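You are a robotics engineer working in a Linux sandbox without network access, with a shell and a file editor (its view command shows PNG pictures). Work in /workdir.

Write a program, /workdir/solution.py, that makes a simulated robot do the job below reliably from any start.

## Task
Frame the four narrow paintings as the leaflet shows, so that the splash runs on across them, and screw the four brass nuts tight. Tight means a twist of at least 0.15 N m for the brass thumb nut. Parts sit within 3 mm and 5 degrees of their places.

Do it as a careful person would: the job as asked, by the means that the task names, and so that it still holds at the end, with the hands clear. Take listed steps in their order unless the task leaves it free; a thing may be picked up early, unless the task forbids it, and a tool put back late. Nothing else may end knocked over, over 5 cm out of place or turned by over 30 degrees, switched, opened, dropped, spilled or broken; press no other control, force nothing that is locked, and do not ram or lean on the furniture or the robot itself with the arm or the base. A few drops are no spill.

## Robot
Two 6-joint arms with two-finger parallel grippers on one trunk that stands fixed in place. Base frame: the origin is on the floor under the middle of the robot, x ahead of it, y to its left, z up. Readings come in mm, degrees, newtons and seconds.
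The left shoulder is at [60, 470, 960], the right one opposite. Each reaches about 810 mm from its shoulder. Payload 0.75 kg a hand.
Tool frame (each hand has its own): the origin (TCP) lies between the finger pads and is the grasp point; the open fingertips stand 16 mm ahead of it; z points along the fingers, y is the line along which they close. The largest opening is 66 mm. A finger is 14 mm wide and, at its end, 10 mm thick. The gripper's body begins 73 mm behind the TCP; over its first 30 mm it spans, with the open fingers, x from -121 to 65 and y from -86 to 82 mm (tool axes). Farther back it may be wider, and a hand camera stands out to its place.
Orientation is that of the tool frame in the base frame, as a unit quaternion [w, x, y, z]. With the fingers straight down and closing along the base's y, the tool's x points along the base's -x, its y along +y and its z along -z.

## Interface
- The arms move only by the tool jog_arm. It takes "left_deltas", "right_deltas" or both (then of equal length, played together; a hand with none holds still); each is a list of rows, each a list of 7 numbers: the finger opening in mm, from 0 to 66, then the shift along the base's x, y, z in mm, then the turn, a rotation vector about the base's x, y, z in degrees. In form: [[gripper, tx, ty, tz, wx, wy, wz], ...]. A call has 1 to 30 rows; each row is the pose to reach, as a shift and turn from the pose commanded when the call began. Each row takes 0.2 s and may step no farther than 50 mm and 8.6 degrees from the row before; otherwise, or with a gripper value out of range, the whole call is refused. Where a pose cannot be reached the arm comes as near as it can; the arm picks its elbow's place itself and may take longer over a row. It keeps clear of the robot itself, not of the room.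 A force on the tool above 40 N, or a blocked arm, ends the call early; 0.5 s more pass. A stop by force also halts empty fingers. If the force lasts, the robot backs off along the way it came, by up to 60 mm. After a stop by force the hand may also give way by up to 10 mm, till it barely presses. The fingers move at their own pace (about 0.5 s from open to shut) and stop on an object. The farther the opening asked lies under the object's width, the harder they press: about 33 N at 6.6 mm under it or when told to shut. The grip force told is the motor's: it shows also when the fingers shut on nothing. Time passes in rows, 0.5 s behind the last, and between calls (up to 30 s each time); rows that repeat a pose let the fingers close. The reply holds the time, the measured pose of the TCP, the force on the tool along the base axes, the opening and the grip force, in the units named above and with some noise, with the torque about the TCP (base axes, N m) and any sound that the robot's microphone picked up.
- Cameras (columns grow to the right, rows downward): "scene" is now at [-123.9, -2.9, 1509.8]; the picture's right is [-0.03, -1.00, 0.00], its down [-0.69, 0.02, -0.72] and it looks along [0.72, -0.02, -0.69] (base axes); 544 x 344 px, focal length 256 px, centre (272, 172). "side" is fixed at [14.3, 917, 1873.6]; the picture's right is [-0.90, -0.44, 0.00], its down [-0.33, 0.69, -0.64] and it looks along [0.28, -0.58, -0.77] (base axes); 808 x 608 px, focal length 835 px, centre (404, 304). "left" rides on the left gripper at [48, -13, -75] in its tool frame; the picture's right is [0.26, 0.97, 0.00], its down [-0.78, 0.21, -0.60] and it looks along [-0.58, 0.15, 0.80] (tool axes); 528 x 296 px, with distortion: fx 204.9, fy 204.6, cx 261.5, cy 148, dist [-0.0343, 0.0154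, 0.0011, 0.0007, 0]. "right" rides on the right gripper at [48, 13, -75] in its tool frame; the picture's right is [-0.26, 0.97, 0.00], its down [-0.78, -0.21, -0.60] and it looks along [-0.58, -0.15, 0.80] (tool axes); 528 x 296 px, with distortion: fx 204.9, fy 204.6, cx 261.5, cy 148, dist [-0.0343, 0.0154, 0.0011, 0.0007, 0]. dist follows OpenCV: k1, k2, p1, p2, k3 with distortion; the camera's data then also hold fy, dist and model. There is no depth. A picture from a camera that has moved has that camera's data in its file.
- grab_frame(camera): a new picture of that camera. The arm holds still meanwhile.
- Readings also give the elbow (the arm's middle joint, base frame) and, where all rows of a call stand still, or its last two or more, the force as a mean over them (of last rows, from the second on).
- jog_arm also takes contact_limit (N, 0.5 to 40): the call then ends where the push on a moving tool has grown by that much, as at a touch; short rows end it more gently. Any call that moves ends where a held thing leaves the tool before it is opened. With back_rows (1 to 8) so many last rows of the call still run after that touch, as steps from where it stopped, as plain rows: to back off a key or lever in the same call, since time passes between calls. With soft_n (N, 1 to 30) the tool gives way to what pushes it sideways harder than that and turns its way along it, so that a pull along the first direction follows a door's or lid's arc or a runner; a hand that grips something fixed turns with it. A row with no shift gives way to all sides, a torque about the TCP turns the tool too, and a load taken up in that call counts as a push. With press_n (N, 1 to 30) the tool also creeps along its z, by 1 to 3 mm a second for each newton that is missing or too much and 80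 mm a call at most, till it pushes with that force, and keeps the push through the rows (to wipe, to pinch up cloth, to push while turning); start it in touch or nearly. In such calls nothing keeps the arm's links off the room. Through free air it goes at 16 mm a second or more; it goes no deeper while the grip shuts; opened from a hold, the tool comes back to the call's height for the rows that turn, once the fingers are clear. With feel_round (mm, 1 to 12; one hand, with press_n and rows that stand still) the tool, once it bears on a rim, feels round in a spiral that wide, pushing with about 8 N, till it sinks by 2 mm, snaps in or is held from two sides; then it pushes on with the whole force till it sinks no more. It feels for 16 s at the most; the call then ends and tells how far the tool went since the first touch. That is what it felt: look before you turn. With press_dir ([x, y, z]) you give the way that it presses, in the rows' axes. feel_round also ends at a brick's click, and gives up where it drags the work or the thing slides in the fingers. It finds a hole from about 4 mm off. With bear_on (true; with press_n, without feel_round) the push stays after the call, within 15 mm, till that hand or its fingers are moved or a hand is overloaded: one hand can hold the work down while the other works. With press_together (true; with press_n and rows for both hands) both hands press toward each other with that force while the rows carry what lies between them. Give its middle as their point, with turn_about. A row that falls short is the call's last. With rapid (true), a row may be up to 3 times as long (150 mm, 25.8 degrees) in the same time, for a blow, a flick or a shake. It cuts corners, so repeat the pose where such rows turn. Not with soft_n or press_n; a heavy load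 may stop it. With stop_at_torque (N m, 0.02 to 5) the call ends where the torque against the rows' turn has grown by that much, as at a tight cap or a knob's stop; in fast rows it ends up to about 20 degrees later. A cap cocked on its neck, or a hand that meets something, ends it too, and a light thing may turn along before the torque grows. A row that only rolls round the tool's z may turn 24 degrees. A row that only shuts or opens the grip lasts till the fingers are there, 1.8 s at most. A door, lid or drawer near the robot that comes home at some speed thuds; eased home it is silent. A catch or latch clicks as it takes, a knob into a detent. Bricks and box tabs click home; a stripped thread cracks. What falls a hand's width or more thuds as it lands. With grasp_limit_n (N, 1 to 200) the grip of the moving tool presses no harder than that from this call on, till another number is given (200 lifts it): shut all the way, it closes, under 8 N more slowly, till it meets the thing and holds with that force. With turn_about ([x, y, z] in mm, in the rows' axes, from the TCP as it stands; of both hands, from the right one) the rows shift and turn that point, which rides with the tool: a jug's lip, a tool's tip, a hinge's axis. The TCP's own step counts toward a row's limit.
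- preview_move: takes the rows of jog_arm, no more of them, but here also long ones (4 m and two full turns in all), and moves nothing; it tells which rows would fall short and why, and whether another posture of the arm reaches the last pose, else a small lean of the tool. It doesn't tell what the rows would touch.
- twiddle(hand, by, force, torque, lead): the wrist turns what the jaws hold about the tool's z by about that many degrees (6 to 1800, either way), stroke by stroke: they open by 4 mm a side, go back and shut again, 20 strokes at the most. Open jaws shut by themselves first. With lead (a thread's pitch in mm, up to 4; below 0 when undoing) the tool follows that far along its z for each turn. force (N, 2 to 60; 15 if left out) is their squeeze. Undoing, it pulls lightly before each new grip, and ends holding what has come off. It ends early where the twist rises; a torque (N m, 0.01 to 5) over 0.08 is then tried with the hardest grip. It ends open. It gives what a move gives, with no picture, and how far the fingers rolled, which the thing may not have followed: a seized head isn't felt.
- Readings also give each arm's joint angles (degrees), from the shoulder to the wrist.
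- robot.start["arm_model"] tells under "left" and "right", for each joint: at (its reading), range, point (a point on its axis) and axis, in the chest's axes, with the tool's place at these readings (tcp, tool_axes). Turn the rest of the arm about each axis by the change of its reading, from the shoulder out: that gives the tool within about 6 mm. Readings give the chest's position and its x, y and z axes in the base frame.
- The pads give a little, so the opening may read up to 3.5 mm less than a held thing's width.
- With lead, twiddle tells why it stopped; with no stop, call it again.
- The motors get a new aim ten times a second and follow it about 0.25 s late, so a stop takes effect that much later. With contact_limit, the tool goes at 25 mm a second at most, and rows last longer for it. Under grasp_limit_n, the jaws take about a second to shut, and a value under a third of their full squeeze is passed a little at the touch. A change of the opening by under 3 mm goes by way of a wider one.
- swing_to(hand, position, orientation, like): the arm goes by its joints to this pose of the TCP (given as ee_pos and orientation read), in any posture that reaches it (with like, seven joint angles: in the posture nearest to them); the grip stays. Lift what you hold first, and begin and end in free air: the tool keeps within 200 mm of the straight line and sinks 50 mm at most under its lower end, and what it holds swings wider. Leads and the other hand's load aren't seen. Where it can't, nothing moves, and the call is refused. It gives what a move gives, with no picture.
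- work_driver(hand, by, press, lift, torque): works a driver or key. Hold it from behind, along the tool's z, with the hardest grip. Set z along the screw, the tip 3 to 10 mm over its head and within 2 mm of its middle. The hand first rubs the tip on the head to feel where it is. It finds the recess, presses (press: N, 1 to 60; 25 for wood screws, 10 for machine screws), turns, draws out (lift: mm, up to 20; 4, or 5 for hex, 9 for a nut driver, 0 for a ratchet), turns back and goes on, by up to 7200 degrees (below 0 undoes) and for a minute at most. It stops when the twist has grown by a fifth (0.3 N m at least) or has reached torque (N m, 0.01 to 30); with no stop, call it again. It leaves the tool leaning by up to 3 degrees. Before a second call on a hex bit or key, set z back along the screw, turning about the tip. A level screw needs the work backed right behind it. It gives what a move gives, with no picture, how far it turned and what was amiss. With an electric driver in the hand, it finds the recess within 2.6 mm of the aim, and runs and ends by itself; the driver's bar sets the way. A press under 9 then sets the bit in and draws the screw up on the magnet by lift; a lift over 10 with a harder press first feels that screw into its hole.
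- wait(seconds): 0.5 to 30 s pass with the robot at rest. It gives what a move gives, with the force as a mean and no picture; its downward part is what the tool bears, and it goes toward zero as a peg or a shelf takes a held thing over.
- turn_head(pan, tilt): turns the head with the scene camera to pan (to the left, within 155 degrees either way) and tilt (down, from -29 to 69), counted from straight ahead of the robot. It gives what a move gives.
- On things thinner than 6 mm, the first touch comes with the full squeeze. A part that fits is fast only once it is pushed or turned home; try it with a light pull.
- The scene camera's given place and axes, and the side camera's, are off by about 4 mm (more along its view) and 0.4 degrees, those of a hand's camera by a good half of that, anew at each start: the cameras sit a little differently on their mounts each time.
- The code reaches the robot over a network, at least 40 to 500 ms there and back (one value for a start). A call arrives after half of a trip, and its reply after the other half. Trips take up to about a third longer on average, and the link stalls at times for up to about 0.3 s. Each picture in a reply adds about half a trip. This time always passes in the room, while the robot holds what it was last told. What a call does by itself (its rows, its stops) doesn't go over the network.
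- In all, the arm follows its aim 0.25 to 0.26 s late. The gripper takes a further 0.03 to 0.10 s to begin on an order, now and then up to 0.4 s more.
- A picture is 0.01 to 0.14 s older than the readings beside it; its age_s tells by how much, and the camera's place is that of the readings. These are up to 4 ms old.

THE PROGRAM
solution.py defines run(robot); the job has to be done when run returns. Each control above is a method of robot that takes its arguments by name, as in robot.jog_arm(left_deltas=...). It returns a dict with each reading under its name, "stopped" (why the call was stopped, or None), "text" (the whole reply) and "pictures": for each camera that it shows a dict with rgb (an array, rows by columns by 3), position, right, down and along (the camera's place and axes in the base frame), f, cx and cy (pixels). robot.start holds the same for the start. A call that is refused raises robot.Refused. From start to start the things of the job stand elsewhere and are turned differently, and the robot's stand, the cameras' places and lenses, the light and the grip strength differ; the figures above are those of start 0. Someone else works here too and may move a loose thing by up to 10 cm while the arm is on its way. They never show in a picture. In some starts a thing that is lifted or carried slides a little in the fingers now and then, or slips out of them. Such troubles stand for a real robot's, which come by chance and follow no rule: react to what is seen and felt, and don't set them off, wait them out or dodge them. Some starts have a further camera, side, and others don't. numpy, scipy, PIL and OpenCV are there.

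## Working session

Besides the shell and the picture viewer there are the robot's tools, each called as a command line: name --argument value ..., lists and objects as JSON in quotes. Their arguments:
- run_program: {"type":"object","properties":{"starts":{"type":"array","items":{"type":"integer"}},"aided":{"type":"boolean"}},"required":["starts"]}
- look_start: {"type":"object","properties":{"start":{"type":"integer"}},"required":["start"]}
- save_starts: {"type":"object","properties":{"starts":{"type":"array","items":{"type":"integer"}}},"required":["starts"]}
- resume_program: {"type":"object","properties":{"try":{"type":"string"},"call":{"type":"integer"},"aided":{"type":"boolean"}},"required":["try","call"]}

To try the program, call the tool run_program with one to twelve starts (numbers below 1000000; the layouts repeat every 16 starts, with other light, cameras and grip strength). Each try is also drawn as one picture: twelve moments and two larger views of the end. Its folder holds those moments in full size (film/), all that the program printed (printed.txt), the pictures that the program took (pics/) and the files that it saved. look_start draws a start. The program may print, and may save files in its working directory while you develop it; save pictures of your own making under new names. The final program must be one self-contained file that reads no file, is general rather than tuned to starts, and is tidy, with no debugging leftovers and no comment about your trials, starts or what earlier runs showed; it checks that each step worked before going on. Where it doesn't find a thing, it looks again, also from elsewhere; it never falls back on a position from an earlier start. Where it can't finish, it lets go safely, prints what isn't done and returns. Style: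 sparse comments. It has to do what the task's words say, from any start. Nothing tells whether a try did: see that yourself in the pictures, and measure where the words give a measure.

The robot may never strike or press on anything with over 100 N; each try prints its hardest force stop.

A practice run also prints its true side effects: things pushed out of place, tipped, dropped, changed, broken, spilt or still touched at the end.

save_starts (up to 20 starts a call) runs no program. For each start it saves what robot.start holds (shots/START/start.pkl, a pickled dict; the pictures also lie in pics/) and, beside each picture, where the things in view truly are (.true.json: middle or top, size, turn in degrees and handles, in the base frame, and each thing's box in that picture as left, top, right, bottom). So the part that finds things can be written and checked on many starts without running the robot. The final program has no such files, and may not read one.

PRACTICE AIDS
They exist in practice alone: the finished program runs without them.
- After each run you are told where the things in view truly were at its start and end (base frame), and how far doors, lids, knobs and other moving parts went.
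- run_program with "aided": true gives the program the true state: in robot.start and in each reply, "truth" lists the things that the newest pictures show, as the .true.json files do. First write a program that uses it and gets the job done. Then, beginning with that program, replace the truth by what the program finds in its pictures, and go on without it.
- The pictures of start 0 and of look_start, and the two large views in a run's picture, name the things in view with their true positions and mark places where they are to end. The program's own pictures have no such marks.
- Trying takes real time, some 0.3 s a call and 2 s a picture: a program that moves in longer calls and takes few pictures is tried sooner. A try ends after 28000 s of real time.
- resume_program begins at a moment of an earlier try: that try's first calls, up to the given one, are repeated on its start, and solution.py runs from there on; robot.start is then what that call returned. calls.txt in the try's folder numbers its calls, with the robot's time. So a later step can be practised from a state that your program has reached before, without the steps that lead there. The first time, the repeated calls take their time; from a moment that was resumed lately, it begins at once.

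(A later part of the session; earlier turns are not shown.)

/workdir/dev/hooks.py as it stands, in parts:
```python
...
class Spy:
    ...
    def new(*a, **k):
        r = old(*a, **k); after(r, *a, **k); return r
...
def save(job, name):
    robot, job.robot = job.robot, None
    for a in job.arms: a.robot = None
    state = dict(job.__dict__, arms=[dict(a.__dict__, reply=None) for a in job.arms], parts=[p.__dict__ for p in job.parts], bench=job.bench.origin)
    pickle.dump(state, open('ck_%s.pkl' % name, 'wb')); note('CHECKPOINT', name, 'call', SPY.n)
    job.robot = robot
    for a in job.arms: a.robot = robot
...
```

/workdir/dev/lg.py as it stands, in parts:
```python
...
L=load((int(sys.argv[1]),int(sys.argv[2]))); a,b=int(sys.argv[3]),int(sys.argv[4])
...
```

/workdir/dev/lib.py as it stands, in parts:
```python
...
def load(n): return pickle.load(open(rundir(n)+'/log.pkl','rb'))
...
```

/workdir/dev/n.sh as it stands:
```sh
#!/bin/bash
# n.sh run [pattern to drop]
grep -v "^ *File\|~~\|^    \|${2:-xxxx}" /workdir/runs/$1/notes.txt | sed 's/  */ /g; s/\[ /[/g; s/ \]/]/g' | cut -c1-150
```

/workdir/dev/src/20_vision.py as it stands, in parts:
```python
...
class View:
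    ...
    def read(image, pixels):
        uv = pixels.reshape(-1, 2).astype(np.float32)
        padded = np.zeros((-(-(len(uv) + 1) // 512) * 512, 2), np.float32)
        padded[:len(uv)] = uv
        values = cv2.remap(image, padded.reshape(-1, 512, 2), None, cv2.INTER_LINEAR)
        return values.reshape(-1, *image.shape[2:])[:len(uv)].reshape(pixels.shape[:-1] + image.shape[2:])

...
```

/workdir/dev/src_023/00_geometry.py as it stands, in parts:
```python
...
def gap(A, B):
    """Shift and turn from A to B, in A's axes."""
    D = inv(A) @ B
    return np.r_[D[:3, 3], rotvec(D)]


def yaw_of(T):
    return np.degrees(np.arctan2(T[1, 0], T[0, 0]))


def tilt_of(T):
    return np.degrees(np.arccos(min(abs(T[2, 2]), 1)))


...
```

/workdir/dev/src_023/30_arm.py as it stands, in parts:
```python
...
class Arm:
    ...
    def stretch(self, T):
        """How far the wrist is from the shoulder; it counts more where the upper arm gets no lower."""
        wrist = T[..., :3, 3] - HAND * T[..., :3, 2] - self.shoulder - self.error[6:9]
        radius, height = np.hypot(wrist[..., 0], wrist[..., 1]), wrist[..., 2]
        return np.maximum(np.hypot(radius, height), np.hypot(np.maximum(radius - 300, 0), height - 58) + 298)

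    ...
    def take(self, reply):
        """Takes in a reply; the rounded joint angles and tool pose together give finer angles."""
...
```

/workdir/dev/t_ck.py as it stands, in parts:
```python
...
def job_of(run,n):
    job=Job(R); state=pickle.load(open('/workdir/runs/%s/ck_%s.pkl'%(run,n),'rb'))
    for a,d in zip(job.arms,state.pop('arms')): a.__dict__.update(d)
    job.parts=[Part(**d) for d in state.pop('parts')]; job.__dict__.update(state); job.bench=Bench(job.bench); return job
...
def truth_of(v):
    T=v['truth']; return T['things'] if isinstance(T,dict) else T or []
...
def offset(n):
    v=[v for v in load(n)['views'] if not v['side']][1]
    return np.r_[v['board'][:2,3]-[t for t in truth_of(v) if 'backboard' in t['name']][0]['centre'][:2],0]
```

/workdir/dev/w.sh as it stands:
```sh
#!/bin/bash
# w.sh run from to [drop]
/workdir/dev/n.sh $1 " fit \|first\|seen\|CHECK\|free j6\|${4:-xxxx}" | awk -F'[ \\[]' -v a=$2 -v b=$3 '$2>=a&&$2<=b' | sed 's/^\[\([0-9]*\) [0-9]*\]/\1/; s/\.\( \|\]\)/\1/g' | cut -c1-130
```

```bash
cd /workdir; dev/w.sh 027_start97 380 500 "roll\|face" | head -60; echo; dev/w.sh 027_start110 430 545 "roll\|face" | head -70
```

```text
381 put [-1.7 -0.6 -0.2 0 -0.1 0.2] m0.99 0.99 []
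381 plan nut left p0 o3 r0 c2 at [418 476 740]
384 => True nut y0 true [420 471 748] y-59 t0
384 plan nut left p0 o3 r0 c2 at [422 477 740]
386 => True nut y0 true [420 471 748] y-59 t0
389 grip 20.2 [-2 -0.4 -3]
391 stud [-0.4 -0.5]
398 rim 7.6 down 1.4
400 felt 4.9
404 put [0.4 0.3 0.1 -0 -0 -0] m0.70 0.68 []
440 plan nut left>(361,33,771,-59) p0 o3 r0 c13 at [341 422 746]
443 => True nut y0 true [369 470 748] y47 t0
443 plan nut left>(361,33,771,-59) p0 o3 r0 c13 at [344 422 746]
445 rival fallen nut m0.19 e0.17
445 => False nut y0 true [369 470 748] y47 t0
445 plan nut left>(361,33,771,-59) p0 o3 r0 c13 at [344 422 746]
447 => True nut y0 true [369 470 748] y47 t0
447 plan nut left>(361,33,771,-59) p0 o3 r0 c13 at [408 379 746]
449 => True nut y0 true [369 470 748] y47 t0
451 grip 20.2 [0.2 1.2 -0.2]
457 plan nut right p10 o0 r0 c3 at [362 34 771]
460 rival fallen nut m0.80 e0.74
460 => True nut y0 true [497 142 784] y-129 t0
460 plan nut right p10 o0 r0 c3 at [359 37 771]
462 rival fallen nut m0.75 e0.68
462 => True nut y0 true [497 142 784] y-129 t0
465 grip 20.1 [1.3 0.1 2.1]
467 stud [-1.2 0.4]
472 rim 9.6 down 0.3
474 felt 2.5
478 put [0 -0.2 0.2 0 -0 0] m0.21 0.18 []
480 put [0.1 -0.2 0.4 -0 0 0] m0.31 0.31 []
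480 plan nut right p0 o3 r0 c1 at [507 -141 782]
482 rival fallen nut m0.99 e0.97
482 => True upturned nut y0 true [497 142 784] y-129 t0
482 plan NONE
482 TROUBLE no nut can be reached
486 plan NONE
488 rival fallen nut m0.90 e0.89
488 => True fallen nut y18 true [497 142 784] y-129 t0
488 plan fallen nut right>(516,-317,746,-30) p35 o0 r-12 c68 at [641 -109 746]
490 => True fallen nut y-63 true [497 142 784] y-129 t0
490 plan NONE
493 => True fallen nut y-58 true [497 142 784] y-129 t0
493 plan NONE
493 TROUBLE no nut can be reached
497 plan NONE
499 rival nut m0.60 e0.47
499 => True fallen nut y-58 true [497 142 784] y-129 t0
499 plan NONE
499 TROUBLE no nut can be reached

431 grip 20.1 [0 1 -1.3]
433 stud [-0.7 -0.2]
442 rim 7.1 down 2.7
446 put [-0.2 -0 -0.4 -0 -0 0] m0.26 0.22 []
448 put [-0.1 0.4 -0.2 -0 0 -0] m0.39 0.37 []
448 plan nut left p0 o3 r0 c1 at [506 150 782]
450 TROUBLE a nut is not where it was
456 put [-0.1 -0.4 -0.2 0 -0 0] m0.26 0.21 []
458 put [-0.2 -0.1 -0.1 0 -0 0] m0.26 0.26 []
460 try nut [368 13 771]
462 rival fallen nut m0.68 e0.60
462 => False nut y0 true [642 190 751] y1 t89
462 rival fallen nut m0.77 e0.73
462 => True upturned nut y0 true [642 190 751] y1 t89
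462 plan upturned nut right>(425,-315,755,90) p28 o0 r0 c7 at [425 -13 771]
466 rival fallen nut m0.77 e0.69
466 => True fallen nut y-80 true [642 190 751] y1 t89
466 plan fallen nut right>(416,-327,753,-150) p42 o0 r0 c7 at [433 -17 771]
470 rival nut m0.56 e0.53
470 => False fallen nut y-80 true [642 190 751] y1 t89
470 plan fallen nut right>(416,-327,753,-150) p42 o0 r0 c7 at [433 -17 771]
472 rival nut m0.61 e0.58
472 => False fallen nut y-80 true [642 190 751] y1 t89
472 rival nut m0.66 e0.61
472 => False fallen nut y-80 true [642 190 751] y1 t89
472 rival nut m0.56 e0.52
472 => False fallen nut y-80 true [642 190 751] y1 t89
472 TROUBLE a nut is not where it was
477 try nut [368 13 771]
479 rival fallen nut m0.77 e0.75
479 => True upturned nut y0 true [642 190 751] y1 t89
479 plan upturned nut right>(425,-315,755,90) p28 o0 r0 c8 at [425 -13 771]
483 rival fallen nut m0.76 e0.71
483 => True fallen nut y-57 true [642 190 751] y1 t89
483 plan fallen nut right>(416,-327,753,-150) p42 o0 r0 c8 at [437 -16 771]
487 rival nut m0.53 e0.53
487 => False fallen nut y-57 true [642 190 751] y1 t89
487 plan fallen nut right>(416,-327,753,-150) p42 o0 r0 c8 at [437 -16 771]
489 rival nut m0.63 e0.59
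489 => False fallen nut y-57 true [642 190 751] y1 t89
489 rival nut m0.74 e0.70
489 => False fallen nut y-57 true [642 190 751] y1 t89
489 rival nut m0.75 e0.65
489 => False fallen nut y-57 true [642 190 751] y1 t89
489 TROUBLE a nut is not where it was
494 try nut [367 13 771]
496 rival fallen nut m0.80 e0.75
496 => True upturned nut y0 true [642 190 751] y1 t89
496 plan upturned nut left>(425,329,755,-90) p28 o0 r0 c8 at [426 -20 772]
498 rival fallen nut m0.83 e0.76
498 => True fallen nut y117 true [642 190 751] y1 t89
498 plan fallen nut left>(425,327,753,-90) p28 o0 r0 c9 at [438 -23 771]
500 rival nut m0.66 e0.65
500 => False fallen nut y117 true [642 190 751] y1 t89
500 plan fallen nut left>(425,327,753,-90) p28 o0 r0 c9 at [438 -23 771]
502 rival nut m0.79 e0.78
502 => True fallen nut y78 true [642 190 751] y1 t89
502 plan fallen nut left>(416,341,753,150) p42 o0 r0 c8 at [440 -26 771]
506 rival nut m0.56 e0.45
506 => False fallen nut y78 true [642 190 751] y1 t89
506 plan fallen nut left>(416,341,753,150) p42 o0 r0 c8 at [440 -26 771]
508 rival nut m0.46 e0.41
508 => False fallen nut y78 true [642 190 751] y1 t89
508 rival nut m0.66 e0.60
508 => False fallen nut y78 true [642 190 751] y1 t89
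508 rival nut m0.60 e0.53
508 => True fallen nut y-3 true [642 190 751] y1 t89
508 plan fallen nut right>(515,-313,753,90) p28 o0 r24 c20 at [471 -97 776]
511 rival nut m0.60 e0.57
511 => False fallen nut y-3 true [642 190 751] y1 t89
```

```bash
cd /workdir; for d in runs/027_start* runs/021_start*; do echo "$d: $(grep -h "\] stud\|\] rim\|\] felt\|\] put" $d/notes.txt | awk '/stud/{f=1} f' | sed 's/^\[\([0-9]*\) [0-9]*\] stud/|\1/; s/^\[[0-9]* [0-9]*\] //; s/put \[.*\] m\([0-9.]*\) .*/m\1/; s/rim /r/; s/down /d/; s/felt /f/; s/\[ */[/; s/  */ /g' | tr '\n' ' ')"; done | sed 's/runs\///'
```

```text
027_start100: |451 [-0.9 0.1] r6.9 d-0.3 f4.1 m0.77 |529 [-1.2 0.5] r6.6 d-0.0 f4.4 m0.69 |590 [-1.1 -1.3] r7.1 d3.1 m0.72 |666 [-1.2 -0.6] r8.6 d0.2 f3.4 m0.83 
027_start102: 
027_start103: |411 [-1.3 -0.3] r7.3 d3.2 m0.60 |495 [-1. 0.2] r7.3 d2.7 m0.71 |552 [-1.2 -0.1] r10.8 d2.6 m0.83 |606 [0. -0.4] r10.3 d0.6 f2.8 m0.94 
027_start104: |375 none r5.8 d8.7 |381 [-2.2 -0.6] r4.1 d-0.6 f3.2 m0.55 m0.39 m0.51 m0.37 m0.37 
027_start105: |383 [-0.6 0.3] r5.9 d0.4 f3.5 m0.84 |447 [-1.3 0.5] r7.6 d3.0 m0.75 |502 [-0.4 1. ] r6.5 d0.4 f0.7 |515 [-0.5 1.1] r6.2 d0.1 f3.4 m0.81 |585 [-1. -1.1] r7.2 d3.1 m0.75 
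027_start106: |452 [-1.1 -0. ] r7.1 d0.2 f4.3 m0.52 m0.80 m0.59 m0.65 m0.60 m0.67 m0.68 m0.65 m0.66 
027_start107: |385 [-0.8 -0. ] r6.5 d0.2 f3.4 m0.89 |467 [-1.2 0.4] r8.1 d0.8 f4.1 m0.92 |525 [-1. -0.8] r6.6 d2.9 m0.84 |599 [-0.7 -0.4] r7.3 d3.1 m0.80 
027_start108: |380 [-1.3 -0.3] r5.8 d0.5 f3.3 m0.58 |450 [-1.5 0.1] r8.5 d-0.2 f2.7 m0.89 |509 [0.4 0.1] r4.5 d2.9 m0.58 |572 [-0.3 1.3] r7.6 d2.9 m0.76 
027_start109: |412 [-0.8 -0.1] r6.6 d3.0 m0.87 |526 [-1.4 0.1] r7.2 d2.7 m0.79 |597 [-0.6 1.6] r6.7 d2.8 m0.85 |650 [-0.5 0.1] r7.9 d0.0 f3.2 m0.88 
027_start110: |433 [-0.7 -0.2] r7.1 d2.7 m0.26 m0.39 m0.26 m0.26 
027_start111: |383 [-0.8 -0.1] r6.8 d2.8 m0.71 |455 [-1.4 0.3] r7.7 d3.2 m0.81 |514 [-1. -1.3] r7.2 d2.8 m0.94 |569 [-0.6 -0.6] r8.2 d-0.2 f3.1 m0.83 
027_start97: |391 [-0.4 -0.5] r7.6 d1.4 f4.9 m0.70 |467 [-1.2 0.4] r9.6 d0.3 f2.5 m0.21 m0.31 
021_start33: 
021_start35: |381 [-1. -0.3] r7.0 d3.0 put [-0. -0.2 -1.7 0. -0. -0. ] m0.62 |464 [-1.9 0.2] r8.4 d-0.0 f3.1 put [-0.1 -0. -1.7 -0. -0. 0. ] m0.66 |524 [-0.9 0.7] r6.5 d3.3 put [0.7 0.2 0.1 -0. -0. -0. ] m0.92 |589 [0.8 2.6] r6.5 d1.2 f3.4 put [0.7 0.1 1.3 0. 0. -0. ] m0.77 
021_start37: |386 [-0.6 0.1] r8.7 d0.8 f2.5 put [0.1 0.5 -1.2 -0. -0. -0. ] m0.78 |462 [-1.7 0.3] r7.5 d0.0 f3.7 put [0.1 -0.2 -1.3 -0. -0. 0. ] m0.73 |519 [0.5 0.1] r7.7 d-0.2 f-0.1 |529 [-0.8 0.9] r8.8 d-0.1 f3.3 put [0.6 0.1 0.3 -0. -0. -0. ] m0.81 |585 [-0. -0.3] r7.7 d-1.7 f3.4 put [0.2 0.1 0.5 -0. 0. -0. ] m0.88 
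021_start39: |368 [-1.2 -0.6] r7.2 d-0.0 f3.1 put [0.4 -0.4 -0.6 0. -0. 0. ] m0.75 |438 [-1.2 -0.2] r8.0 d2.7 put [0.2 -0. -1.5 -0. -0. 0. ] m0.87 |493 [-0.5 -0. ] r9.3 d2.7 put [0.6 0.8 0. -0.1 -0. -0. ] m0.94 
021_start40: |377 [-1.3 -0.4] r9.6 d2.5 put [0.2 0.3 0.6 -0. 0. -0. ] m0.16 put [-0.1 -0.2 -0.6 0. -0. -0. ] m0.39 |405 [-1.4 -0.4] r6.4 d0.1 f3.6 put [0.2 -0.3 -1.8 0. -0. 0. ] m0.77 |473 [-1.3 0.1] r7.1 d0.1 f3.6 put [-0.1 -0.4 -1.9 -0. -0. 0. ] m0.76 |532 [-0.8 -1.3] r5.9 d2.9 put [0.4 0.2 0.9 -0. -0. -0. ] m0.68 
021_start44: |372 [-0.9 -0.4] r6.3 d3.1 put [0.2 0. -0.7 0. -0. 0. ] m0.73 |447 [-1.3 0.6] r6.7 d2.8 put [0.1 0.2 -1.7 -0. -0. 0. ] m0.88 |506 [0.3 -0.1] r7.6 d1.0 f4.4 put [1. -0. 1. -0. -0. -0.] m0.83 |573 [-1. 0.9] r6.4 d2.8 put [0.3 -0.7 0.3 0. -0. 0. ] m0.89 
021_start45: 
021_start47: 
021_start48: |341 [-1.4 0.2] r6.6 d3.2 put [0.1 -0.3 -1. 0. -0. 0. ] m0.72 |407 [-1.1 0.4] r7.0 d3.1 put [-0.2 0.9 -1.7 -0. -0. -0. ] m0.64 |462 [-0.7 1.3] r4.3 d0.4 f3.6 put [0.3 0.2 0.1 -0. -0. -0. ] m0.71 |518 [-0.6 -0.1] r7.2 d0.2 f3.7 put [0.2 0.2 0.6 -0. -0. 0. ] m0.72 
021_start50: |477 [-1.1 -0.2] r7.7 d3.1 put [0.3 -0.4 -1.2 0. -0. -0. ] m0.83 |576 [-1.9 0.4] r6.5 d0.3 f3.0 put [-0.1 0.4 -1.8 -0. -0. -0. ] m0.72 |648 [-0.2 0.1] r6.1 d0.8 f5.0 put [0.7 0.5 0.5 -0. -0. 0. ] m0.87 |716 [0.4 0.2] r6.1 d3.2 put [0.7 0.1 0.9 -0. 0. 0. ] m0.65 
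021_start59: |351 [-0.8 -0.3] r7.8 d0.0 f3.5 put [0.4 -0. -0.8 -0. -0. 0. ] m0.80 |448 [-1.7 0.6] r8.6 d0.8 f0.7 |459 [-1.7 0.6] r7.8 d0.4 f3.5 put [-0. -0.1 -1.9 -0. -0. 0. ] m0.90 |518 [-1.3 -0.9] r4.3 d0.6 f1.6 |531 [-1.6 -0.7] r6.1 d0.7 f2.3 put [-0.3 0.1 -0.7 -0. -0. -0. ] m0.23 put [-0.1 -0.5 -0.6 0. 0. -0. ] m0.46 
021_start62: 
```

```bash
cd /workdir; cat dev/show.py dev/crop2.py dev/t_ck.py dev/lg.py | cut -c1-260
```

```text
# show.py run start call,call,... [scale] [cols] [raw]: pictures with the fits drawn in
exec(open('/workdir/dev/lib.py').read())
os.system('rm -f /workdir/pics/m.png'); n=(int(sys.argv[1]),int(sys.argv[2])); L=load(n); ims=[]
scale=float(sys.argv[4]) if len(sys.argv)>4 else 1.5; cols=int(sys.argv[5]) if len(sys.argv)>5 else 2
for c in map(int,sys.argv[3].split(',')):
    v=min(L['views'],key=lambda v:abs(v['n']-c-.1)); c=v['n']; w=view_of(n,v); items=[]
    for i,f in enumerate(f for f in L['fits'] if f['n']==c):
        items+=[(k,f['pose']@p,[(255,0,0),(0,255,0),(0,0,255),(255,0,255)][i%4]) for k,p in f['members']]
    if not v['side'] and len(sys.argv)<=6: items+=[(k,T,(0,255,255)) for k,T,*s in v['parts']]
    ims.append(draw(w,items if len(sys.argv)<=6 else [],scale))
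os.system('rm -f /workdir/pics/m.png'); mont(ims,'/workdir/pics/m.png',cols)
# crop2.py run start:call,call ... : crops round the best fit
exec(open('/workdir/dev/lib.py').read())
ims=[]
for a in sys.argv[2:]:
    s,cs=a.split(':'); n=(int(sys.argv[1]),int(s)); L=load(n)
    for c in map(int,cs.split(',')):
        v=min(L['views'],key=lambda v:abs(v['n']-c-.1)); w=view_of(n,v)
        f=max((f for f in L['fits'] if f['n']==v['n'] and 'nut' in f['members'][0][0]),key=lambda f:f['match'],default=None)
        u=w.project(f['pose'][:3,3]+(0,0,8)).astype(int) if f else (264,148)
        a=np.pad(w.rgb.astype(np.uint8),((35,35),(35,35),(0,0)))[u[1]:u[1]+70,u[0]:u[0]+70]
        a=cv2.resize(a,None,fx=2.1,fy=2.1,interpolation=cv2.INTER_CUBIC); cv2.putText(a,'%d:%d'%(n[1],v['n']),(2,12),0,.45,(255,0,0)); ims.append(Image.fromarray(a))
mont(ims,'/workdir/pics/m.png',6)
exec(open('/workdir/dev/lib.py').read())
class R: start=pickle.load(open('/workdir/shots/0/start.pkl','rb'))
def job_of(run,n):
    job=Job(R); state=pickle.load(open('/workdir/runs/%s/ck_%s.pkl'%(run,n),'rb'))
    for a,d in zip(job.arms,state.pop('arms')): a.__dict__.update(d)
    job.parts=[Part(**d) for d in state.pop('parts')]; job.__dict__.update(state); job.bench=Bench(job.bench); return job
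def desc(m):
    G=m.grasp; tip=apply(G,[(3.6,0,15.7)])[0]
    return '%s%s p%d o%d r%d c%.0f'%(m.arm.side[0].upper(),'' if m.final else '>(%d,%d,%d,%d)'%(*m.goal[:3,3],yaw_of(m.goal)),round(tilt_of(G)),abs(tip[0]),m.roll,m.cost)
NOTES=[]
def note(*a): NOTES.append(' '.join(map(str,a)))
def truth_of(v):
    T=v['truth']; return T['things'] if isinstance(T,dict) else T or []
def job_at(n,v):
    job=Job(R); job.board=v['board']; job.bench=Bench(flat(*(v['mat'][0]+(140,450)),0)); job.parts=[Part(*p) for p in v['parts']]
    ck=job_of('%03d_start%d'%n,0)
    for p in job.parts:
        if p.kind=='painting' and p.panel is None:
            p.panel=int(np.argmin([abs((inv(job.board)@p.pose)[1,3]-y) for y in ROWS])) if p.state=='mounted' else min((o for o in ck.parts if o.kind=='painting'),key=lambda o:np.linalg.norm((o.pose-p.pose)[:2,3])).panel
    return job
def offset(n):
    v=[v for v in load(n)['views'] if not v['side']][1]
    return np.r_[v['board'][:2,3]-[t for t in truth_of(v) if 'backboard' in t['name']][0]['centre'][:2],0]
# lg.py run start a b : raw calls
exec(open('/workdir/dev/lib.py').read())
L=load((int(sys.argv[1]),int(sys.argv[2]))); a,b=int(sys.argv[3]),int(sys.argv[4])
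for n,name,kw,r in L['log']:
    if a<=n<=b:
        side='left' if 'left_deltas' in kw or kw.get('hand')=='left' else 'right'; rows=kw.get(side+'_deltas',[])
        print(n,name[:3],side[0],len(rows),np.round(rows[-1],0) if rows else '','->',np.round(r[side+'_ee_pos']),'op',r[side+'_opening'],'j',np.round(np.delete(r[side+'_joint angles'],2)),r['stopped'] or '')
        if len(sys.argv)>5: print(np.round(rows,0)); print([l for l in r['text'].split('\n') if ':' not in l[:22] or 'reach' in l])
```

```bash
cd /workdir; cat > dev/t_hang.py <<'E'
# t_hang.py run start:a:b ... : calibrated tool path during calls a..b
exec(open('/workdir/dev/t_ck.py').read())
for arg in sys.argv[2:]:
    s,a,b=map(int,arg.split(':')); n=(int(sys.argv[1]),s); L=load(n); job=job_of('%03d_start%d'%n,0); print('==',s); T0=None
    for c,name,kw,r in L['log']:
        if a<=c<=b:
            side='left' if 'left_deltas' in kw or kw.get('hand')=='left' else 'right'; arm=job.arms[side=='right']; arm.take(r); T=arm.tool
            if T0 is None: T0=T
            g=gap(T0,T)
            print(c,name[:3],side[0],len(kw.get(side+'_deltas',[])),T[:3,3].round(1),'tool-d',g[:3].round(1),'tilt %.1f'%tilt_of(T),'op',r[side+'_opening'],'F',np.round(r[side+'_contact_force']),'s%.0f'%arm.stretch(T))
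E
python dev/t_hang.py 27 110:434:445 97:468:477 111:384:394; python dev/show.py 27 110 433,446,448 1 3 raw; cp pics/m.png pics/m1.png;  python dev/show.py 27 97 467,478,480 1 3 raw; python -c "
from PIL import Image
a,b=Image.open('pics/m1.png'),Image.open('pics/m.png'); m=Image.new('RGB',(a.size[0],a.size[1]*2)); m.paste(a,(0,0)); m.paste(b,(0,a.size[1])); m.save('pics/m.png')"
```

```text
== 110
434 jog l 4 [505.1 155.8 810.8] tool-d [0. 0. 0.] tilt 1.0 op 20.1 F [-0.  0. -1.] s545
435 jog l 5 [506.  155.1 804.6] tool-d [-1.3 -0.1  6.2] tilt 0.4 op 20.1 F [-7.  6.  0.] s543
436 jog l 6 [502.6 149.4 808.4] tool-d [-1.2 -6.8  2.4] tilt 0.8 op 20.1 F [-3.  1. -1.] s546
437 jog l 3 [504.1 150.6 807.8] tool-d [-1.8 -5.   3. ] tilt 0.7 op 20.1 F [ 1. -1. -1.] s546
438 jog l 3 [502.9 149.4 807.9] tool-d [-1.4 -6.6  2.9] tilt 0.8 op 20.1 F [-0. -0.  0.] s546
439 jog l 3 [504.8 150.7 807.3] tool-d [-2.4 -4.6  3.4] tilt 0.8 op 20.1 F [ 0.  0. -0.] s546
440 jog l 3 [505.  149.9 807.4] tool-d [-2.9 -5.2  3.4] tilt 0.6 op 20.1 F [ 4. -3. -0.] s546
441 jog l 3 [503.8 148.7 806.7] tool-d [-2.5 -6.8  4.1] tilt 0.8 op 20.1 F [ 6. -4. -0.] s547
442 jog l 5 [503.2 149.6 801.9] tool-d [-1.7 -6.3  8.9] tilt 0.5 op 20.0 F [-5.  3.  1.] s544
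443 jog l 2 [504.  148.9 801.9] tool-d [-2.7 -6.4  8.9] tilt 0.2 op 24.6 F [ 4. -2. -0.] s544
444 jog l 4 [503.1 150.1 820.4] tool-d [-0.9 -5.9 -9.6] tilt 0.4 op 24.6 F [-4.  4. -1.] s545
445 jog l 6 [481.5 163.8 899.5] tool-d [ 26.   -4.9 -88.2] tilt 0.3 op 66.1 F [-2.  2. -2.] s535
== 97
468 jog r 4 [ 499.5 -137.5  809.4] tool-d [0. 0. 0.] tilt 10.1 op 20.1 F [-5. -4. -1.] s508
469 jog r 6 [ 500.9 -135.6  803.7] tool-d [-1.1  0.8  6. ] tilt 10.8 op 20.1 F [-5. -4.  1.] s508
470 jog r 6 [ 501.1 -142.4  807.1] tool-d [ 1.6 -5.   2. ] tilt 10.1 op 20.1 F [-4. -3. -2.] s507
471 jog r 3 [ 502.5 -141.9  808.1] tool-d [-0.  -5.3  1.3] tilt 10.4 op 20.1 F [-0. -1. -1.] s507
472 jog r 5 [ 503.5 -141.2  803.4] tool-d [-0.4 -5.3  6.1] tilt 10.8 op 20.1 F [-6. -4. -0.] s507
473 jog r 4 [ 502.9 -141.7  804.9] tool-d [ 0.1 -5.4  4.5] tilt 10.4 op 20.1 F [ 3.  2. -1.] s507
474 jog r 30 [ 503.  -141.2  801.2] tool-d [ 0.4 -5.   8.3] tilt 10.8 op 20.1 F [-4. -2.  1.] s506
475 jog r 2 [ 502.7 -141.2  801.2] tool-d [ 0.6 -4.9  8.2] tilt 10.8 op 25.3 F [-0. -0.  0.] s506
476 jog r 4 [ 503.2 -140.1  823.3] tool-d [ -4.2  -4.2 -13.4] tilt 10.8 op 25.3 F [ 5.  3. -1.] s509
477 jog r 7 [ 484.8 -152.9  907.1] tool-d [  3.1  -5.6 -99.8] tilt 0.4 op 66.4 F [5. 4. 2.] s539
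== 111
384 jog l 4 [508.  189.6 808.3] tool-d [0. 0. 0.] tilt 0.7 op 19.7 F [ 1. -0. -2.] s532
385 jog l 5 [508.2 189.6 802.1] tool-d [-0.2  0.2  6.3] tilt 0.4 op 19.7 F [ 2. -2. 10.] s531
386 jog l 6 [502.  186.  802.3] tool-d [ 3.3 -6.1  6.1] tilt 1.3 op 19.7 F [-3.  2. -1.] s530
387 jog l 3 [503.1 185.9 802.5] tool-d [ 2.3 -5.7  5.8] tilt 0.9 op 19.7 F [-3.  2. -1.] s530
388 jog l 4 [504.8 185.1 799.2] tool-d [ 0.4 -5.5  9.1] tilt 0.4 op 19.7 F [-9.  5. -1.] s530
389 jog l 2 [504.7 184.1 799.8] tool-d [ 0.  -6.4  8.6] tilt 0.5 op 24.7 F [-4.  2. -0.] s530
390 jog l 4 [505.  184.2 819.3] tool-d [  0.   -6.2 -10.9] tilt 0.6 op 24.7 F [ 1. -1. -1.] s533
391 jog l 6 [482.7 199.  899.1] tool-d [ 27.7  -5.  -90.5] tilt 0.2 op 65.9 F [ 4. -4.  0.] s520
393 jog l 5 [495.8 190.8 864.5] tool-d [ 11.9  -5.3 -56. ] tilt 0.6 op 39.7 F [-6.  4.  0.] s525
394 jog l 9 [504.5 184.1 841.2] tool-d [  0.7  -6.6 -32.9] tilt 0.4 op 39.7 F [ 3. -3.  0.] s533
```

View /workdir/pics/m.png

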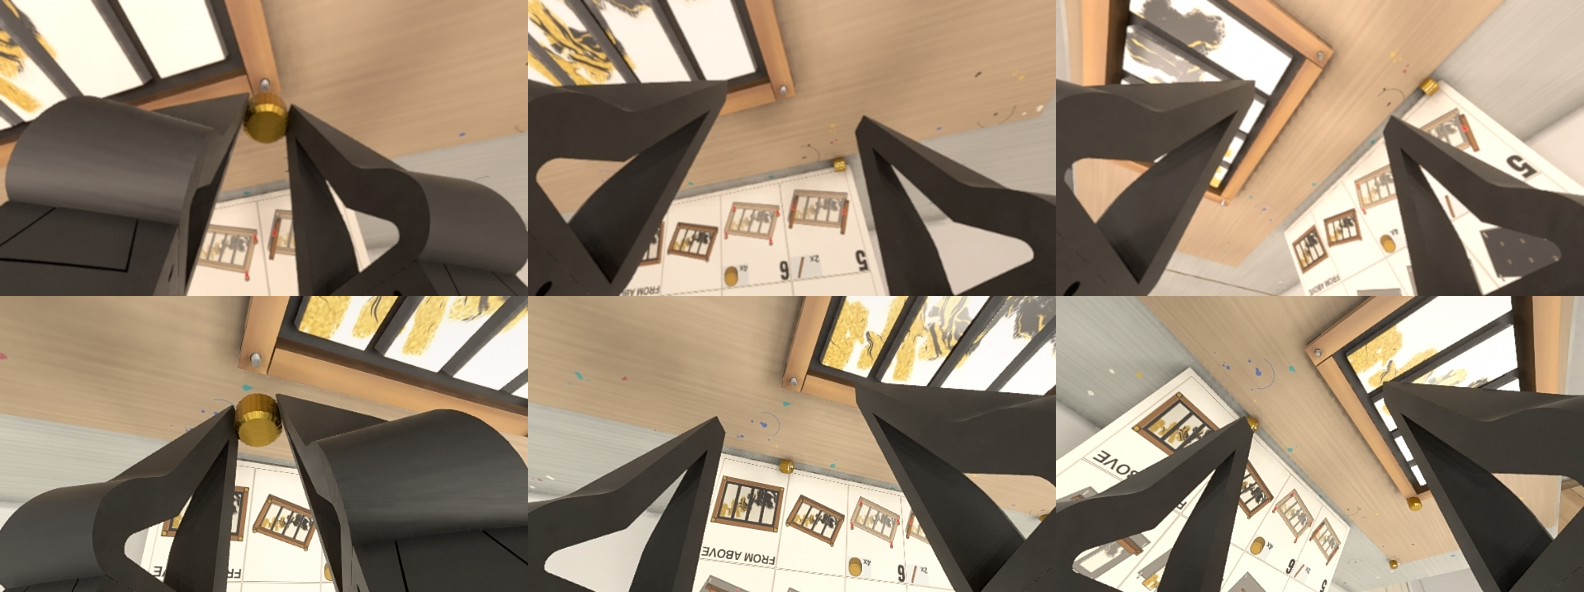

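```bash
cd /workdir; dev/w.sh 027_start104 360 435 "face" | head -50; python dev/t_hang.py 27 104:376:386;  python dev/show.py 27 104 375,381,393,395,404,406 1 3
```

```text
361 pushed [376 -82] 2.3 lack 4.0
363 pushed [375 -78] 3.3 lack -2.0
365 pushed [362 -78] 3.2 lack -11.8
366 plan nut left p0 o3 r0 c2 at [513 271 746]
369 => True nut y0 true [567 97 754] y178 t0
369 plan nut left p0 o3 r0 c2 at [516 273 746]
371 => True nut y0 true [567 97 754] y178 t0
373 grip 20.1 [0.7 -0.5 1]
375 stud none
379 rim 5.8 down 8.7
381 stud [-2.2 -0.6]
387 rim 4.1 down -0.6
389 felt 3.2
393 put [0 -0.7 -1.5 0 -0 0] m0.55 0.54 []
405 put [0.2 -0.2 -0.2 -0 0 0] m0.39 0.39 []
407 put [0.3 -0.2 -0 -0 0 0] m0.51 0.51 []
407 TROUBLE a nut was not gripped well
417 pushed [375 -70] 4.3 lack -10.6
429 put [0.5 -0.4 -0.9 -0 0 0] m0.37 0.37 []
431 put [0.4 -0.1 0 -0 0 0] m0.37 0.35 []
431 TROUBLE a nut was not gripped well
== 104
376 jog l 4 [475.8  78.5 816.6] tool-d [0. 0. 0.] tilt 0.4 op 20.1 F [-3.  2. -0.] s581
377 jog l 7 [475.7  79.1 802.5] tool-d [ 0.4  0.4 14.1] tilt 0.5 op 20.1 F [ 3. -2.  6.] s580
378 jog l 6 [471.9  73.6 807.6] tool-d [-0.6 -6.2  9. ] tilt 0.6 op 20.1 F [-6.  6. -1.] s581
379 jog l 6 [470.   75.  793.8] tool-d [ 1.7 -6.5 22.8] tilt 1.1 op 20.1 F [-2.  2. -1.] s579
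380 jog l 6 [471.7  75.4 851.3] tool-d [  1.1  -5.1 -34.7] tilt 0.8 op 20.1 F [ 8. -6.  0.] s585
382 jog l 4 [483.2  82.9 813.8] tool-d [-2.5  8.3  2.7] tilt 0.7 op 20.1 F [-4.  4. -2.] s584
383 jog l 6 [484.4  81.2 802.5] tool-d [-4.6  7.9 14.1] tilt 0.4 op 20.1 F [11. -9.  4.] s584
384 jog l 6 [481.5  76.2 807.9] tool-d [-5.8  2.3  8.6] tilt 0.7 op 20.1 F [ 0.  0. -1.] s587
385 jog l 3 [480.4  77.5 805.4] tool-d [-4.1  2.5 11.1] tilt 1.0 op 20.1 F [-5.  4. -2.] s586
386 jog l 3 [480.7  76.7 804.2] tool-d [-4.9  2.1 12.4] tilt 0.7 op 20.1 F [ 7. -6. -2.] s585
```

View /workdir/pics/m.png

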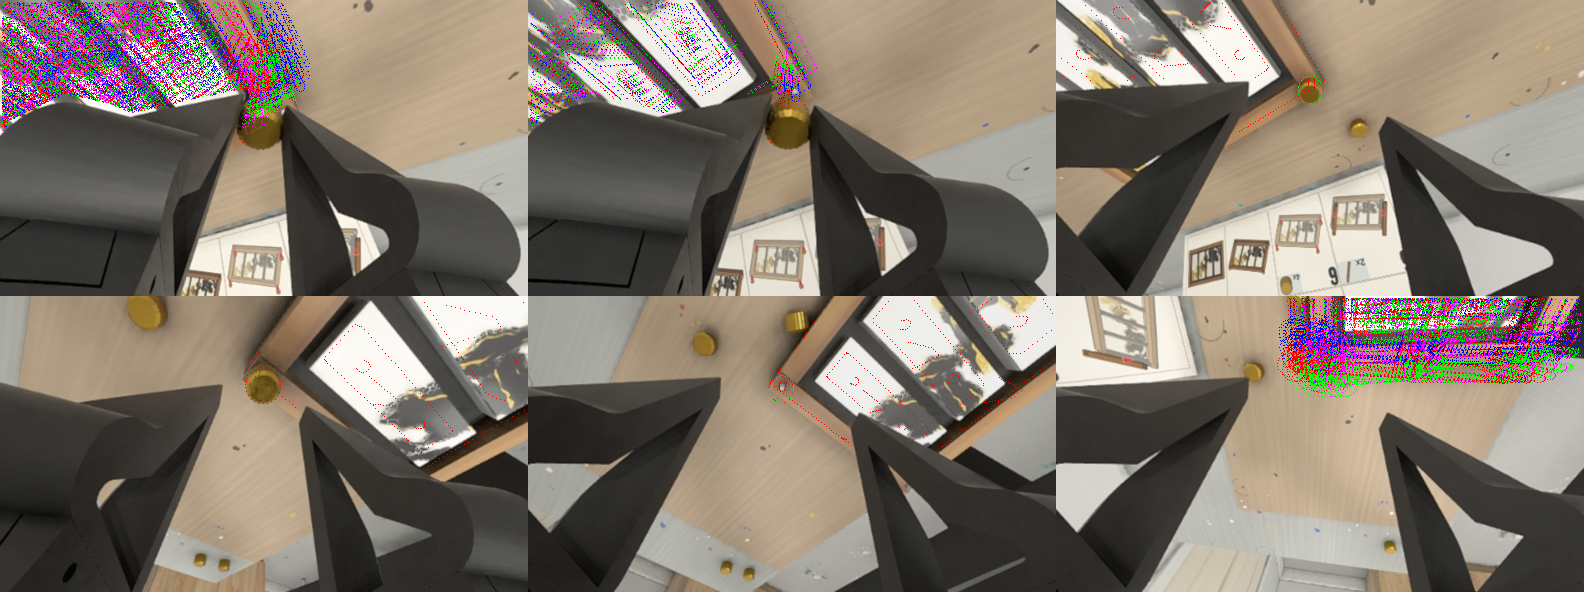

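```bash
cd /workdir; python dev/t_hang.py 27 104:387:403 108:390:400; grep "^\[39[5-9] \|^\[40[0-3] " runs/027_start104/notes.txt | cut -c1-170; python - <<'E'
exec(open('/workdir/dev/t_ck.py').read())
n=(27,104); L=load(n); print(offset(n))
for v in L['views']:
    if 355<=v['n']<=407:
        T=truth_of(v); print(v['n'], v['board'][:2,3].round(1) if v['board'] is not None else '', '%.1f'%yaw_of(v['board']) if v['board'] is not None else '', [(np.array(t['centre']).astype(int).tolist(),t['yaw'],t['tilt']) for t in T if 'backboard' in t['name'] or 'nut' in t['name'] and t['centre'][1]<200])
E
```

```text
== 104
387 jog l 5 [482.6  75.4 803. ] tool-d [0. 0. 0.] tilt 0.2 op 20.1 F [-9.  8. -1.] s586
388 jog l 4 [481.8  75.9 806. ] tool-d [ 0.9 -0.2 -3. ] tilt 0.5 op 20.1 F [ 6. -6. -1.] s587
389 jog l 30 [482.1  76.2 799.2] tool-d [0.9 0.2 3.8] tilt 0.4 op 20.1 F [-10.   8.  -5.] s585
390 jog l 2 [481.5  76.3 796.7] tool-d [ 1.4 -0.1  6.4] tilt 0.3 op 24.8 F [ 6. -6. -0.] s585
391 jog l 4 [482.1  75.7 816.1] tool-d [  0.6  -0.2 -13.1] tilt 0.4 op 24.8 F [ 8. -7.  0.] s587
392 jog l 6 [464.7  92.5 900.7] tool-d [ 24.9   0.6 -97.7] tilt 0.3 op 65.8 F [ 0. -0. -3.] s577
394 jog l 6 [475.8  79.4 861.1] tool-d [  7.8  -1.6 -58.1] tilt 0.5 op 40.1 F [-9.  8. -0.] s584
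395 jog l 8 [483.   76.4 840.9] tool-d [  0.4   1.1 -37.9] tilt 0.4 op 40.1 F [ 7. -6.  0.] s588
397 jog l 6 [482.3  75.1 797.1] tool-d [ 0.  -0.5  5.9] tilt 0.1 op 40.1 F [ 3. -3. -1.] s585
398 jog l 3 [483.   75.  796.8] tool-d [-0.6 -0.1  6.2] tilt 0.2 op 40.1 F [ 8. -6. -1.] s585
399 jog l 4 [482.2  75.8 794.9] tool-d [ 0.6 -0.   8.1] tilt 0.1 op 19.7 F [-3.  2. -0.] s585
400 jog l 20 [483.5  74.6 798.9] tool-d [-1.1 -0.   4.1] tilt 0.1 op 19.7 F [-4.  4. -1.] s586
401 jog l 18 [483.7  73.2 800.8] tool-d [-2.3 -0.9  2.2] tilt 0.4 op 0.0 F [-7.  5.  0.] s586
402 jog l 2 [483.7  74.2 799.3] tool-d [-1.6 -0.2  3.7] tilt 0.3 op 6.0 F [ 5. -5. -0.] s586
403 jog l 4 [482.6  75.4 815.6] tool-d [  0.   -0.  -12.5] tilt 0.1 op 6.0 F [ 9. -8. -1.] s587
== 108
390 jog l 4 [494.4  81.8 822. ] tool-d [0. 0. 0.] tilt 10.2 op 24.3 F [ 1. -0.  1.] s541
391 jog l 7 [475.4  98.3 903. ] tool-d [ 10.4   1.4 -84.1] tilt 0.2 op 65.5 F [ 2. -1. -0.] s567
393 jog l 6 [487.9  87.3 861.6] tool-d [  1.3   0.4 -40.4] tilt 0.3 op 39.5 F [-8.  6.  1.] s573
394 jog l 8 [494.8  83.  843. ] tool-d [ -3.3   1.3 -20.7] tilt 0.2 op 39.5 F [-3.  4. -1.] s578
396 jog l 6 [492.4  81.2 797.1] tool-d [ 5.6 -1.8 24.3] tilt 0.2 op 39.5 F [-0.  0. -0.] s573
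397 jog l 3 [495.6  81.2 798.8] tool-d [ 2.8  0.1 23.1] tilt 0.2 op 39.5 F [ 6. -5. -0.] s575
398 jog l 3 [492.9  82.7 796.3] tool-d [ 6.2 -0.4 25. ] tilt 0.4 op 39.5 F [-1.  1. -0.] s574
399 jog l 3 [494.5  81.4 795.3] tool-d [ 4.4 -0.3 26.4] tilt 0.1 op 39.5 F [ 8. -7. -2.] s575
400 jog l 4 [494.3  81.3 795.3] tool-d [ 4.5 -0.5 26.3] tilt 0.1 op 19.8 F [1. 0. 0.] s574
[396 892]   fit board m 0.90 e 0.92 n 866 d [ 1.3 -2.1  0.7  0.   0.1  0.2] sd [0.2 0.1 0.3 0.2 0.1 0.1]
[400 903] roll 0.1 free j6 -163 op 19.7 tq 0.02 F [-4.  4. -1.] [483.5  74.6 798.9] 
[-2.2  2.3  0. ]
355 [399.1 -99.2] 2.0 [([401, -101, 765], -89.0, 0), ([567, 96, 754], 178.0, 0)]
357 [380.6 -94.6] 2.3 [([400, -96, 765], -89.0, 0), ([567, 96, 754], 178.0, 0)]
359 [378.5 -89.3] 2.9 [([399, -90, 765], -88.0, 0), ([567, 96, 754], 178.0, 0)]
361 [376.9 -84.3] 3.9 [([398, -84, 765], -87.0, 0), ([567, 96, 754], 178.0, 0)]
363 [376.  -78.2] 3.9 [([397, -79, 765], -87.0, 0), ([567, 96, 754], 178.0, 0)]
365 [375.5 -78.2] 3.3 [([397, -78, 765], -87.0, 0), ([567, 96, 754], 178.0, 0)]
369 [362.1 -77.6] 3.2 [([397, -77, 765], -87.0, 0), ([567, 97, 754], 178.0, 0)]
371 [362.1 -77.6] 3.2 [([397, -77, 765], -87.0, 0), ([567, 97, 754], 178.0, 0)]
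375 [362.1 -77.6] 3.2 [([397, -77, 765], -87.0, 0), ([567, 97, 754], 178.0, 0)]
381 [379.9 -74.8] 2.0 [([397, -77, 765], -87.0, 0), ([567, 97, 754], 178.0, 0)]
393 [392.6 -73.7] 2.5 [([397, -77, 765], -86.0, 0), ([567, 97, 754], 178.0, 0)]
396 [393.7 -73.3] 3.4 [([397, -77, 765], -86.0, 0), ([567, 97, 754], 178.0, 0)]
405 [395.1 -75.3] 3.6 [([397, -76, 765], -86.0, 0), ([567, 97, 754], 178.0, 0)]
407 [395.1 -74.6] 3.5 [([397, -76, 765], -86.0, 0), ([567, 97, 754], 178.0, 0)]
```

```bash
cd /workdir; dev/w.sh 027_start102 262 304 "face" | tail -42 | tr '\n' ';' | cut -c1-2200; echo; python - <<'E'
exec(open('/workdir/dev/t_ck.py').read())
n=(27,102); L=load(n); print(offset(n))
for v in L['views']:
    if 275<=v['n']<=306:
        T=truth_of(v); print(v['n'], v['board'][:2,3].round(1) if v['board'] is not None else '', '%.1f'%yaw_of(v['board']) if v['board'] is not None else '', [(np.array(t['centre']).astype(int).tolist(),t['yaw'],t['tilt']) for t in T if 'backboard' in t['name'] or 'short' in t['name'] and t['centre'][1]>-300])
E
python dev/lg.py 27 102 294 303; python dev/show.py 27 102 289,295,299,301 1 2 raw
```

```text
262 d;263 > -1.2 0.6 2.9 2.2 1.5 m0.96;267 put [-0.9 0.1 -0.4 -0.5 -0.2 -0.1] m0.98 0.98 [];267 plan long rail right p20 o114 r-15 c8 at [600 3 746];269 => True long rail y90 true [602 -5 758] y-90 t0;269 plan long rail right p20 o114 r-15 c8 at [600 3 746];271 => True long rail y90 true [602 -5 758] y-90 t0;273 grip 21.0 [0.7 -0.3 -0.1];277 > -1.7 0.9 36.3 1.6 43.3 m0.99;280 d;281 > -0.5 1.5 25.7 -5.5 35.3 m0.97;282 d;283 > -0.7 0.6 24.9 -0.9 34.7 m0.99;284 d;285 > -1.3 0.7 22.1 -2.1 25.3 m0.98;286 d;287 > -1.0 -0.3 14.2 -1.7 10.2 m0.96;288 d;289 > -0.6 -0.3 2.3 -1.5 1.6 m0.94;293 put [-0.8 -0.4 0.1 -0 -0.2 0.1] m0.99 0.99 [];293 plan short rail right>(343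,10,771,90) p0 o68 r0 c10 at [361 -452 740];295 => True short rail y172 true [365 -465 756] y173 t12;295 plan short rail right>(343,10,771,90) p0 o68 r0 c11 at [363 -454 742];297 => True short rail y172 true [365 -465 756] y173 t12;299 grip 18.9 [-1.1 0.8 -0.5];301 TROUBLE the frame is not where it was;302 STOP jog_arm stopped in row 15 (right hand): the force on the tool passed its limit at 52 N (the readings are from after the s;302 TROUBLE in withdraw the right arm stopped in row 15 (right hand): the force on the tool passed its limit at 52 N (the readings;

[-2.14  8.73  0.  ]
275 [406.1   5.3] 0.5 [([408, -4, 765], -89.0, 0)]
277 [404.6   4.1] 1.2 [([408, -4, 765], -89.0, 0)]
281 [404.2   4.3] 1.2 [([408, -4, 765], -89.0, 0)]
283 [404.8   4.4] 1.3 [([408, -4, 765], -89.0, 0)]
285 [404.5   4.4] 1.3 [([408, -4, 765], -89.0, 0)]
287 [404.4   4.1] 1.4 [([408, -4, 765], -89.0, 0)]
289 [404.4   4.3] 1.1 [([408, -4, 765], -89.0, 0)]
293 [404.6   4.3] 1.0 [([406, -4, 765], -90.0, 0)]
295 [403.9   4.3] 0.1 [([406, -4, 765], -90.0, 0)]
297 [403.9   4.3] 0.1 [([406, -4, 765], -90.0, 0)]
301 [403.9   4.3] 0.1 [([365, 232, 765], -101.0, 0), ([351, -5, 785], -92.0, 18)]
294 jog r 13 [  66. -234. -309.  -28.    1.    5. -100.] -> [ 273. -447.  870.] op 65.9 j [  4. -15. 146.   4.  48.   8.] 
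296 jog r 7 [ 38.  32. -16. -65.  10.  -2.  -1.] -> [ 303. -463.  804.] op 37.9 j [ -9.   4. 144.  24.  33. -22.] 
298 jog r 6 [ 38.  -0.  -1. -30.  -0.   1.  -0.] -> [ 304. -464.  774.] op 37.9 j [ -9.  11. 145.  29.  27. -27.] 
299 jog r 2 [0. 0. 0. 0. 0. 0. 0.] -> [ 305. -463.  774.] op 18.9 j [ -9.  11. 145.  30.  27. -28.] 
300 jog r 15 [  0.  38. 409.  69.  -8. -12.  98.] -> [346. -64. 832.] op 19.1 j [ 54.  36.  81.   3.  62. -38.] 
302 jog r 15 [   0.  -37. -408.  -63.    8.   12.  -98.] -> [ 306. -462.  787.] op 0.1 j [ -9.   8. 145.  28.  29. -27.] stopped in row 15 (right hand): the force on the tool passed its limit at 52 N (the readings are from after the stop); the commanded pose is now the measured one
303 jog r 2 [5. 0. 0. 0. 0. 0. 0.] -> [ 306. -462.  787.] op 5.9 j [ -9.   8. 145.  28.  29. -27.] 
```

View /workdir/pics/m.png

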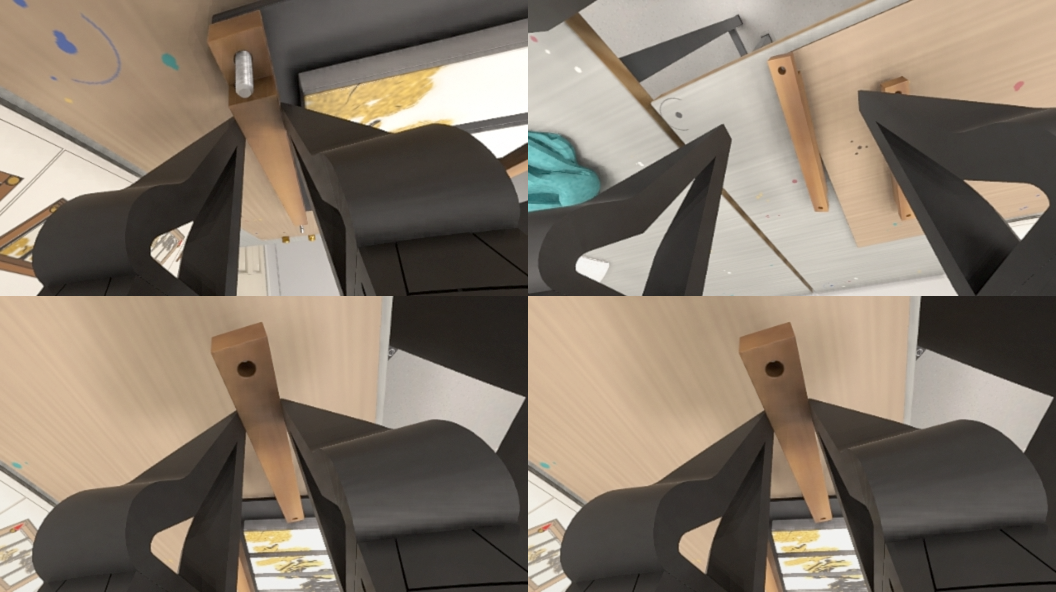

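```bash
cd /workdir; cat > dev/t_droop.py <<'E'
exec(open('/workdir/dev/t_ck.py').read())
run=int(sys.argv[1])
for d in sorted(glob.glob('/workdir/runs/%03d_start*'%run)):
    s=int(d.split('start')[1]); L=load((run,s)); out=[]; last=None
    for v in L['views']:
        held=[p for p in v['parts'] if p[2]=='held']
        if held and last is None:
            F=[f for f in L['fits'] if f['n']==v['n'] and len(f['members'])==1 and f['members'][0][0]==held[0][0]]
            if F:
                b=max(F,key=lambda f:f['match']); g=gap(F[0]['guess'],b['pose'])
                if abs(g[4])>3 or abs(g[0])>4 or abs(g[2])>3 or b['match']<.7: out.append('%d %s x%.0f z%.0f p%.0f m%.2f'%(v['n'],held[0][0][:6],g[0],g[2],g[4],b['match']))
        last=held or None
    print(s,'; '.join(out))
E
sed -i '1a import glob' dev/t_droop.py; python dev/t_droop.py 27; dev/w.sh 027_start106 268 330 "face\|=> True" | tr '\n' ';' | cut -c1-2000
```

```text
100 120 block x-2 z3 p0 m0.95; 144 block x-0 z1 p3 m1.00; 261 painti x0 z3 p1 m0.80; 314 long r x2 z-4 p14 m0.88
102 250 long r x-0 z1 p4 m0.95; 275 long r x1 z-4 p1 m0.93; 301 short  x4 z-4 p6 m0.58
103 161 painti x-8 z0 p-0 m0.79; 242 long r x-1 z3 p1 m0.99
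104 168 painti x-1 z-6 p-1 m0.78
105 222 painti x-6 z4 p0 m0.82; 572 nut x2 z-1 p4 m0.75
106 238 painti x8 z-4 p-0 m0.89; 256 long r x25 z-4 p6 m0.87
107 221 painti x-9 z4 p-0 m0.84; 585 nut x3 z-4 p-2 m0.76
108 88 block x-0 z0 p4 m0.99
109 
110 79 block x2 z-1 p4 m1.00; 117 block x5 z3 p1 m0.90; 210 painti x2 z3 p0 m0.95; 296 long r x0 z0 p4 m0.98
111 224 painti x-1 z-3 p-0 m0.86
97 233 painti x-0 z4 p2 m0.80; 453 nut x2 z-3 p0 m0.89
268 d;269 > 0.8 0.2 9.5 8.3 28.6 m0.89;271 w;272 > 1.0 0.4 8.0 9.0 26.4 m0.90;273 d;274 > 1.4 0.6 6.8 10.1 21.8 m0.89;276 w;277 TROUBLE a long rail slipped from the fingers;283 put [-0 -4.3 1.7 0.1 0.3 0.9] m0.76 0.76 ['0.30', '0.31', '0.25'];285 put [-0 -0.2 0.3 0.1 -0.1 0.2] m0.54 0.56 ['0.18', '0.50', '0.20'];288 try long rail [303 -7 752];290 rival upturned long rail m0.89 e0.88;290 plan long rail left p10 o114 r-7 c6 at [306 -5 752];293 plan long rail left p10 o114 r-7 c6 at [306 -4 753];299 grip 19.7 [-3.4 1 -5.2];299 TROUBLE a long rail was not gripped well;305 put [-0 -3.6 1.4 0.1 0.3 1.1] m0.69 0.69 ['0.22', '0.17', '0.21'];307 put [0.3 -0.3 0 0 0 0.2] m0.56 0.58 ['0.18', '0.55', '0.21'];310 try long rail [306 -9 752];312 rival upturned long rail m0.90 e0.90;312 plan long rail left p0 o114 r0 c4 at [308 -8 752];315 plan long rail left p0 o114 r0 c4 at [308 -6 753];321 grip 19.3 [-2.4 0.9 -4.2];325 > -0.5 -1.2 37.1 -2.2 49.9 m0.62;329 d;330 > -0.3 0.1 25.7 -6.6 36.0 m0.67;
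```

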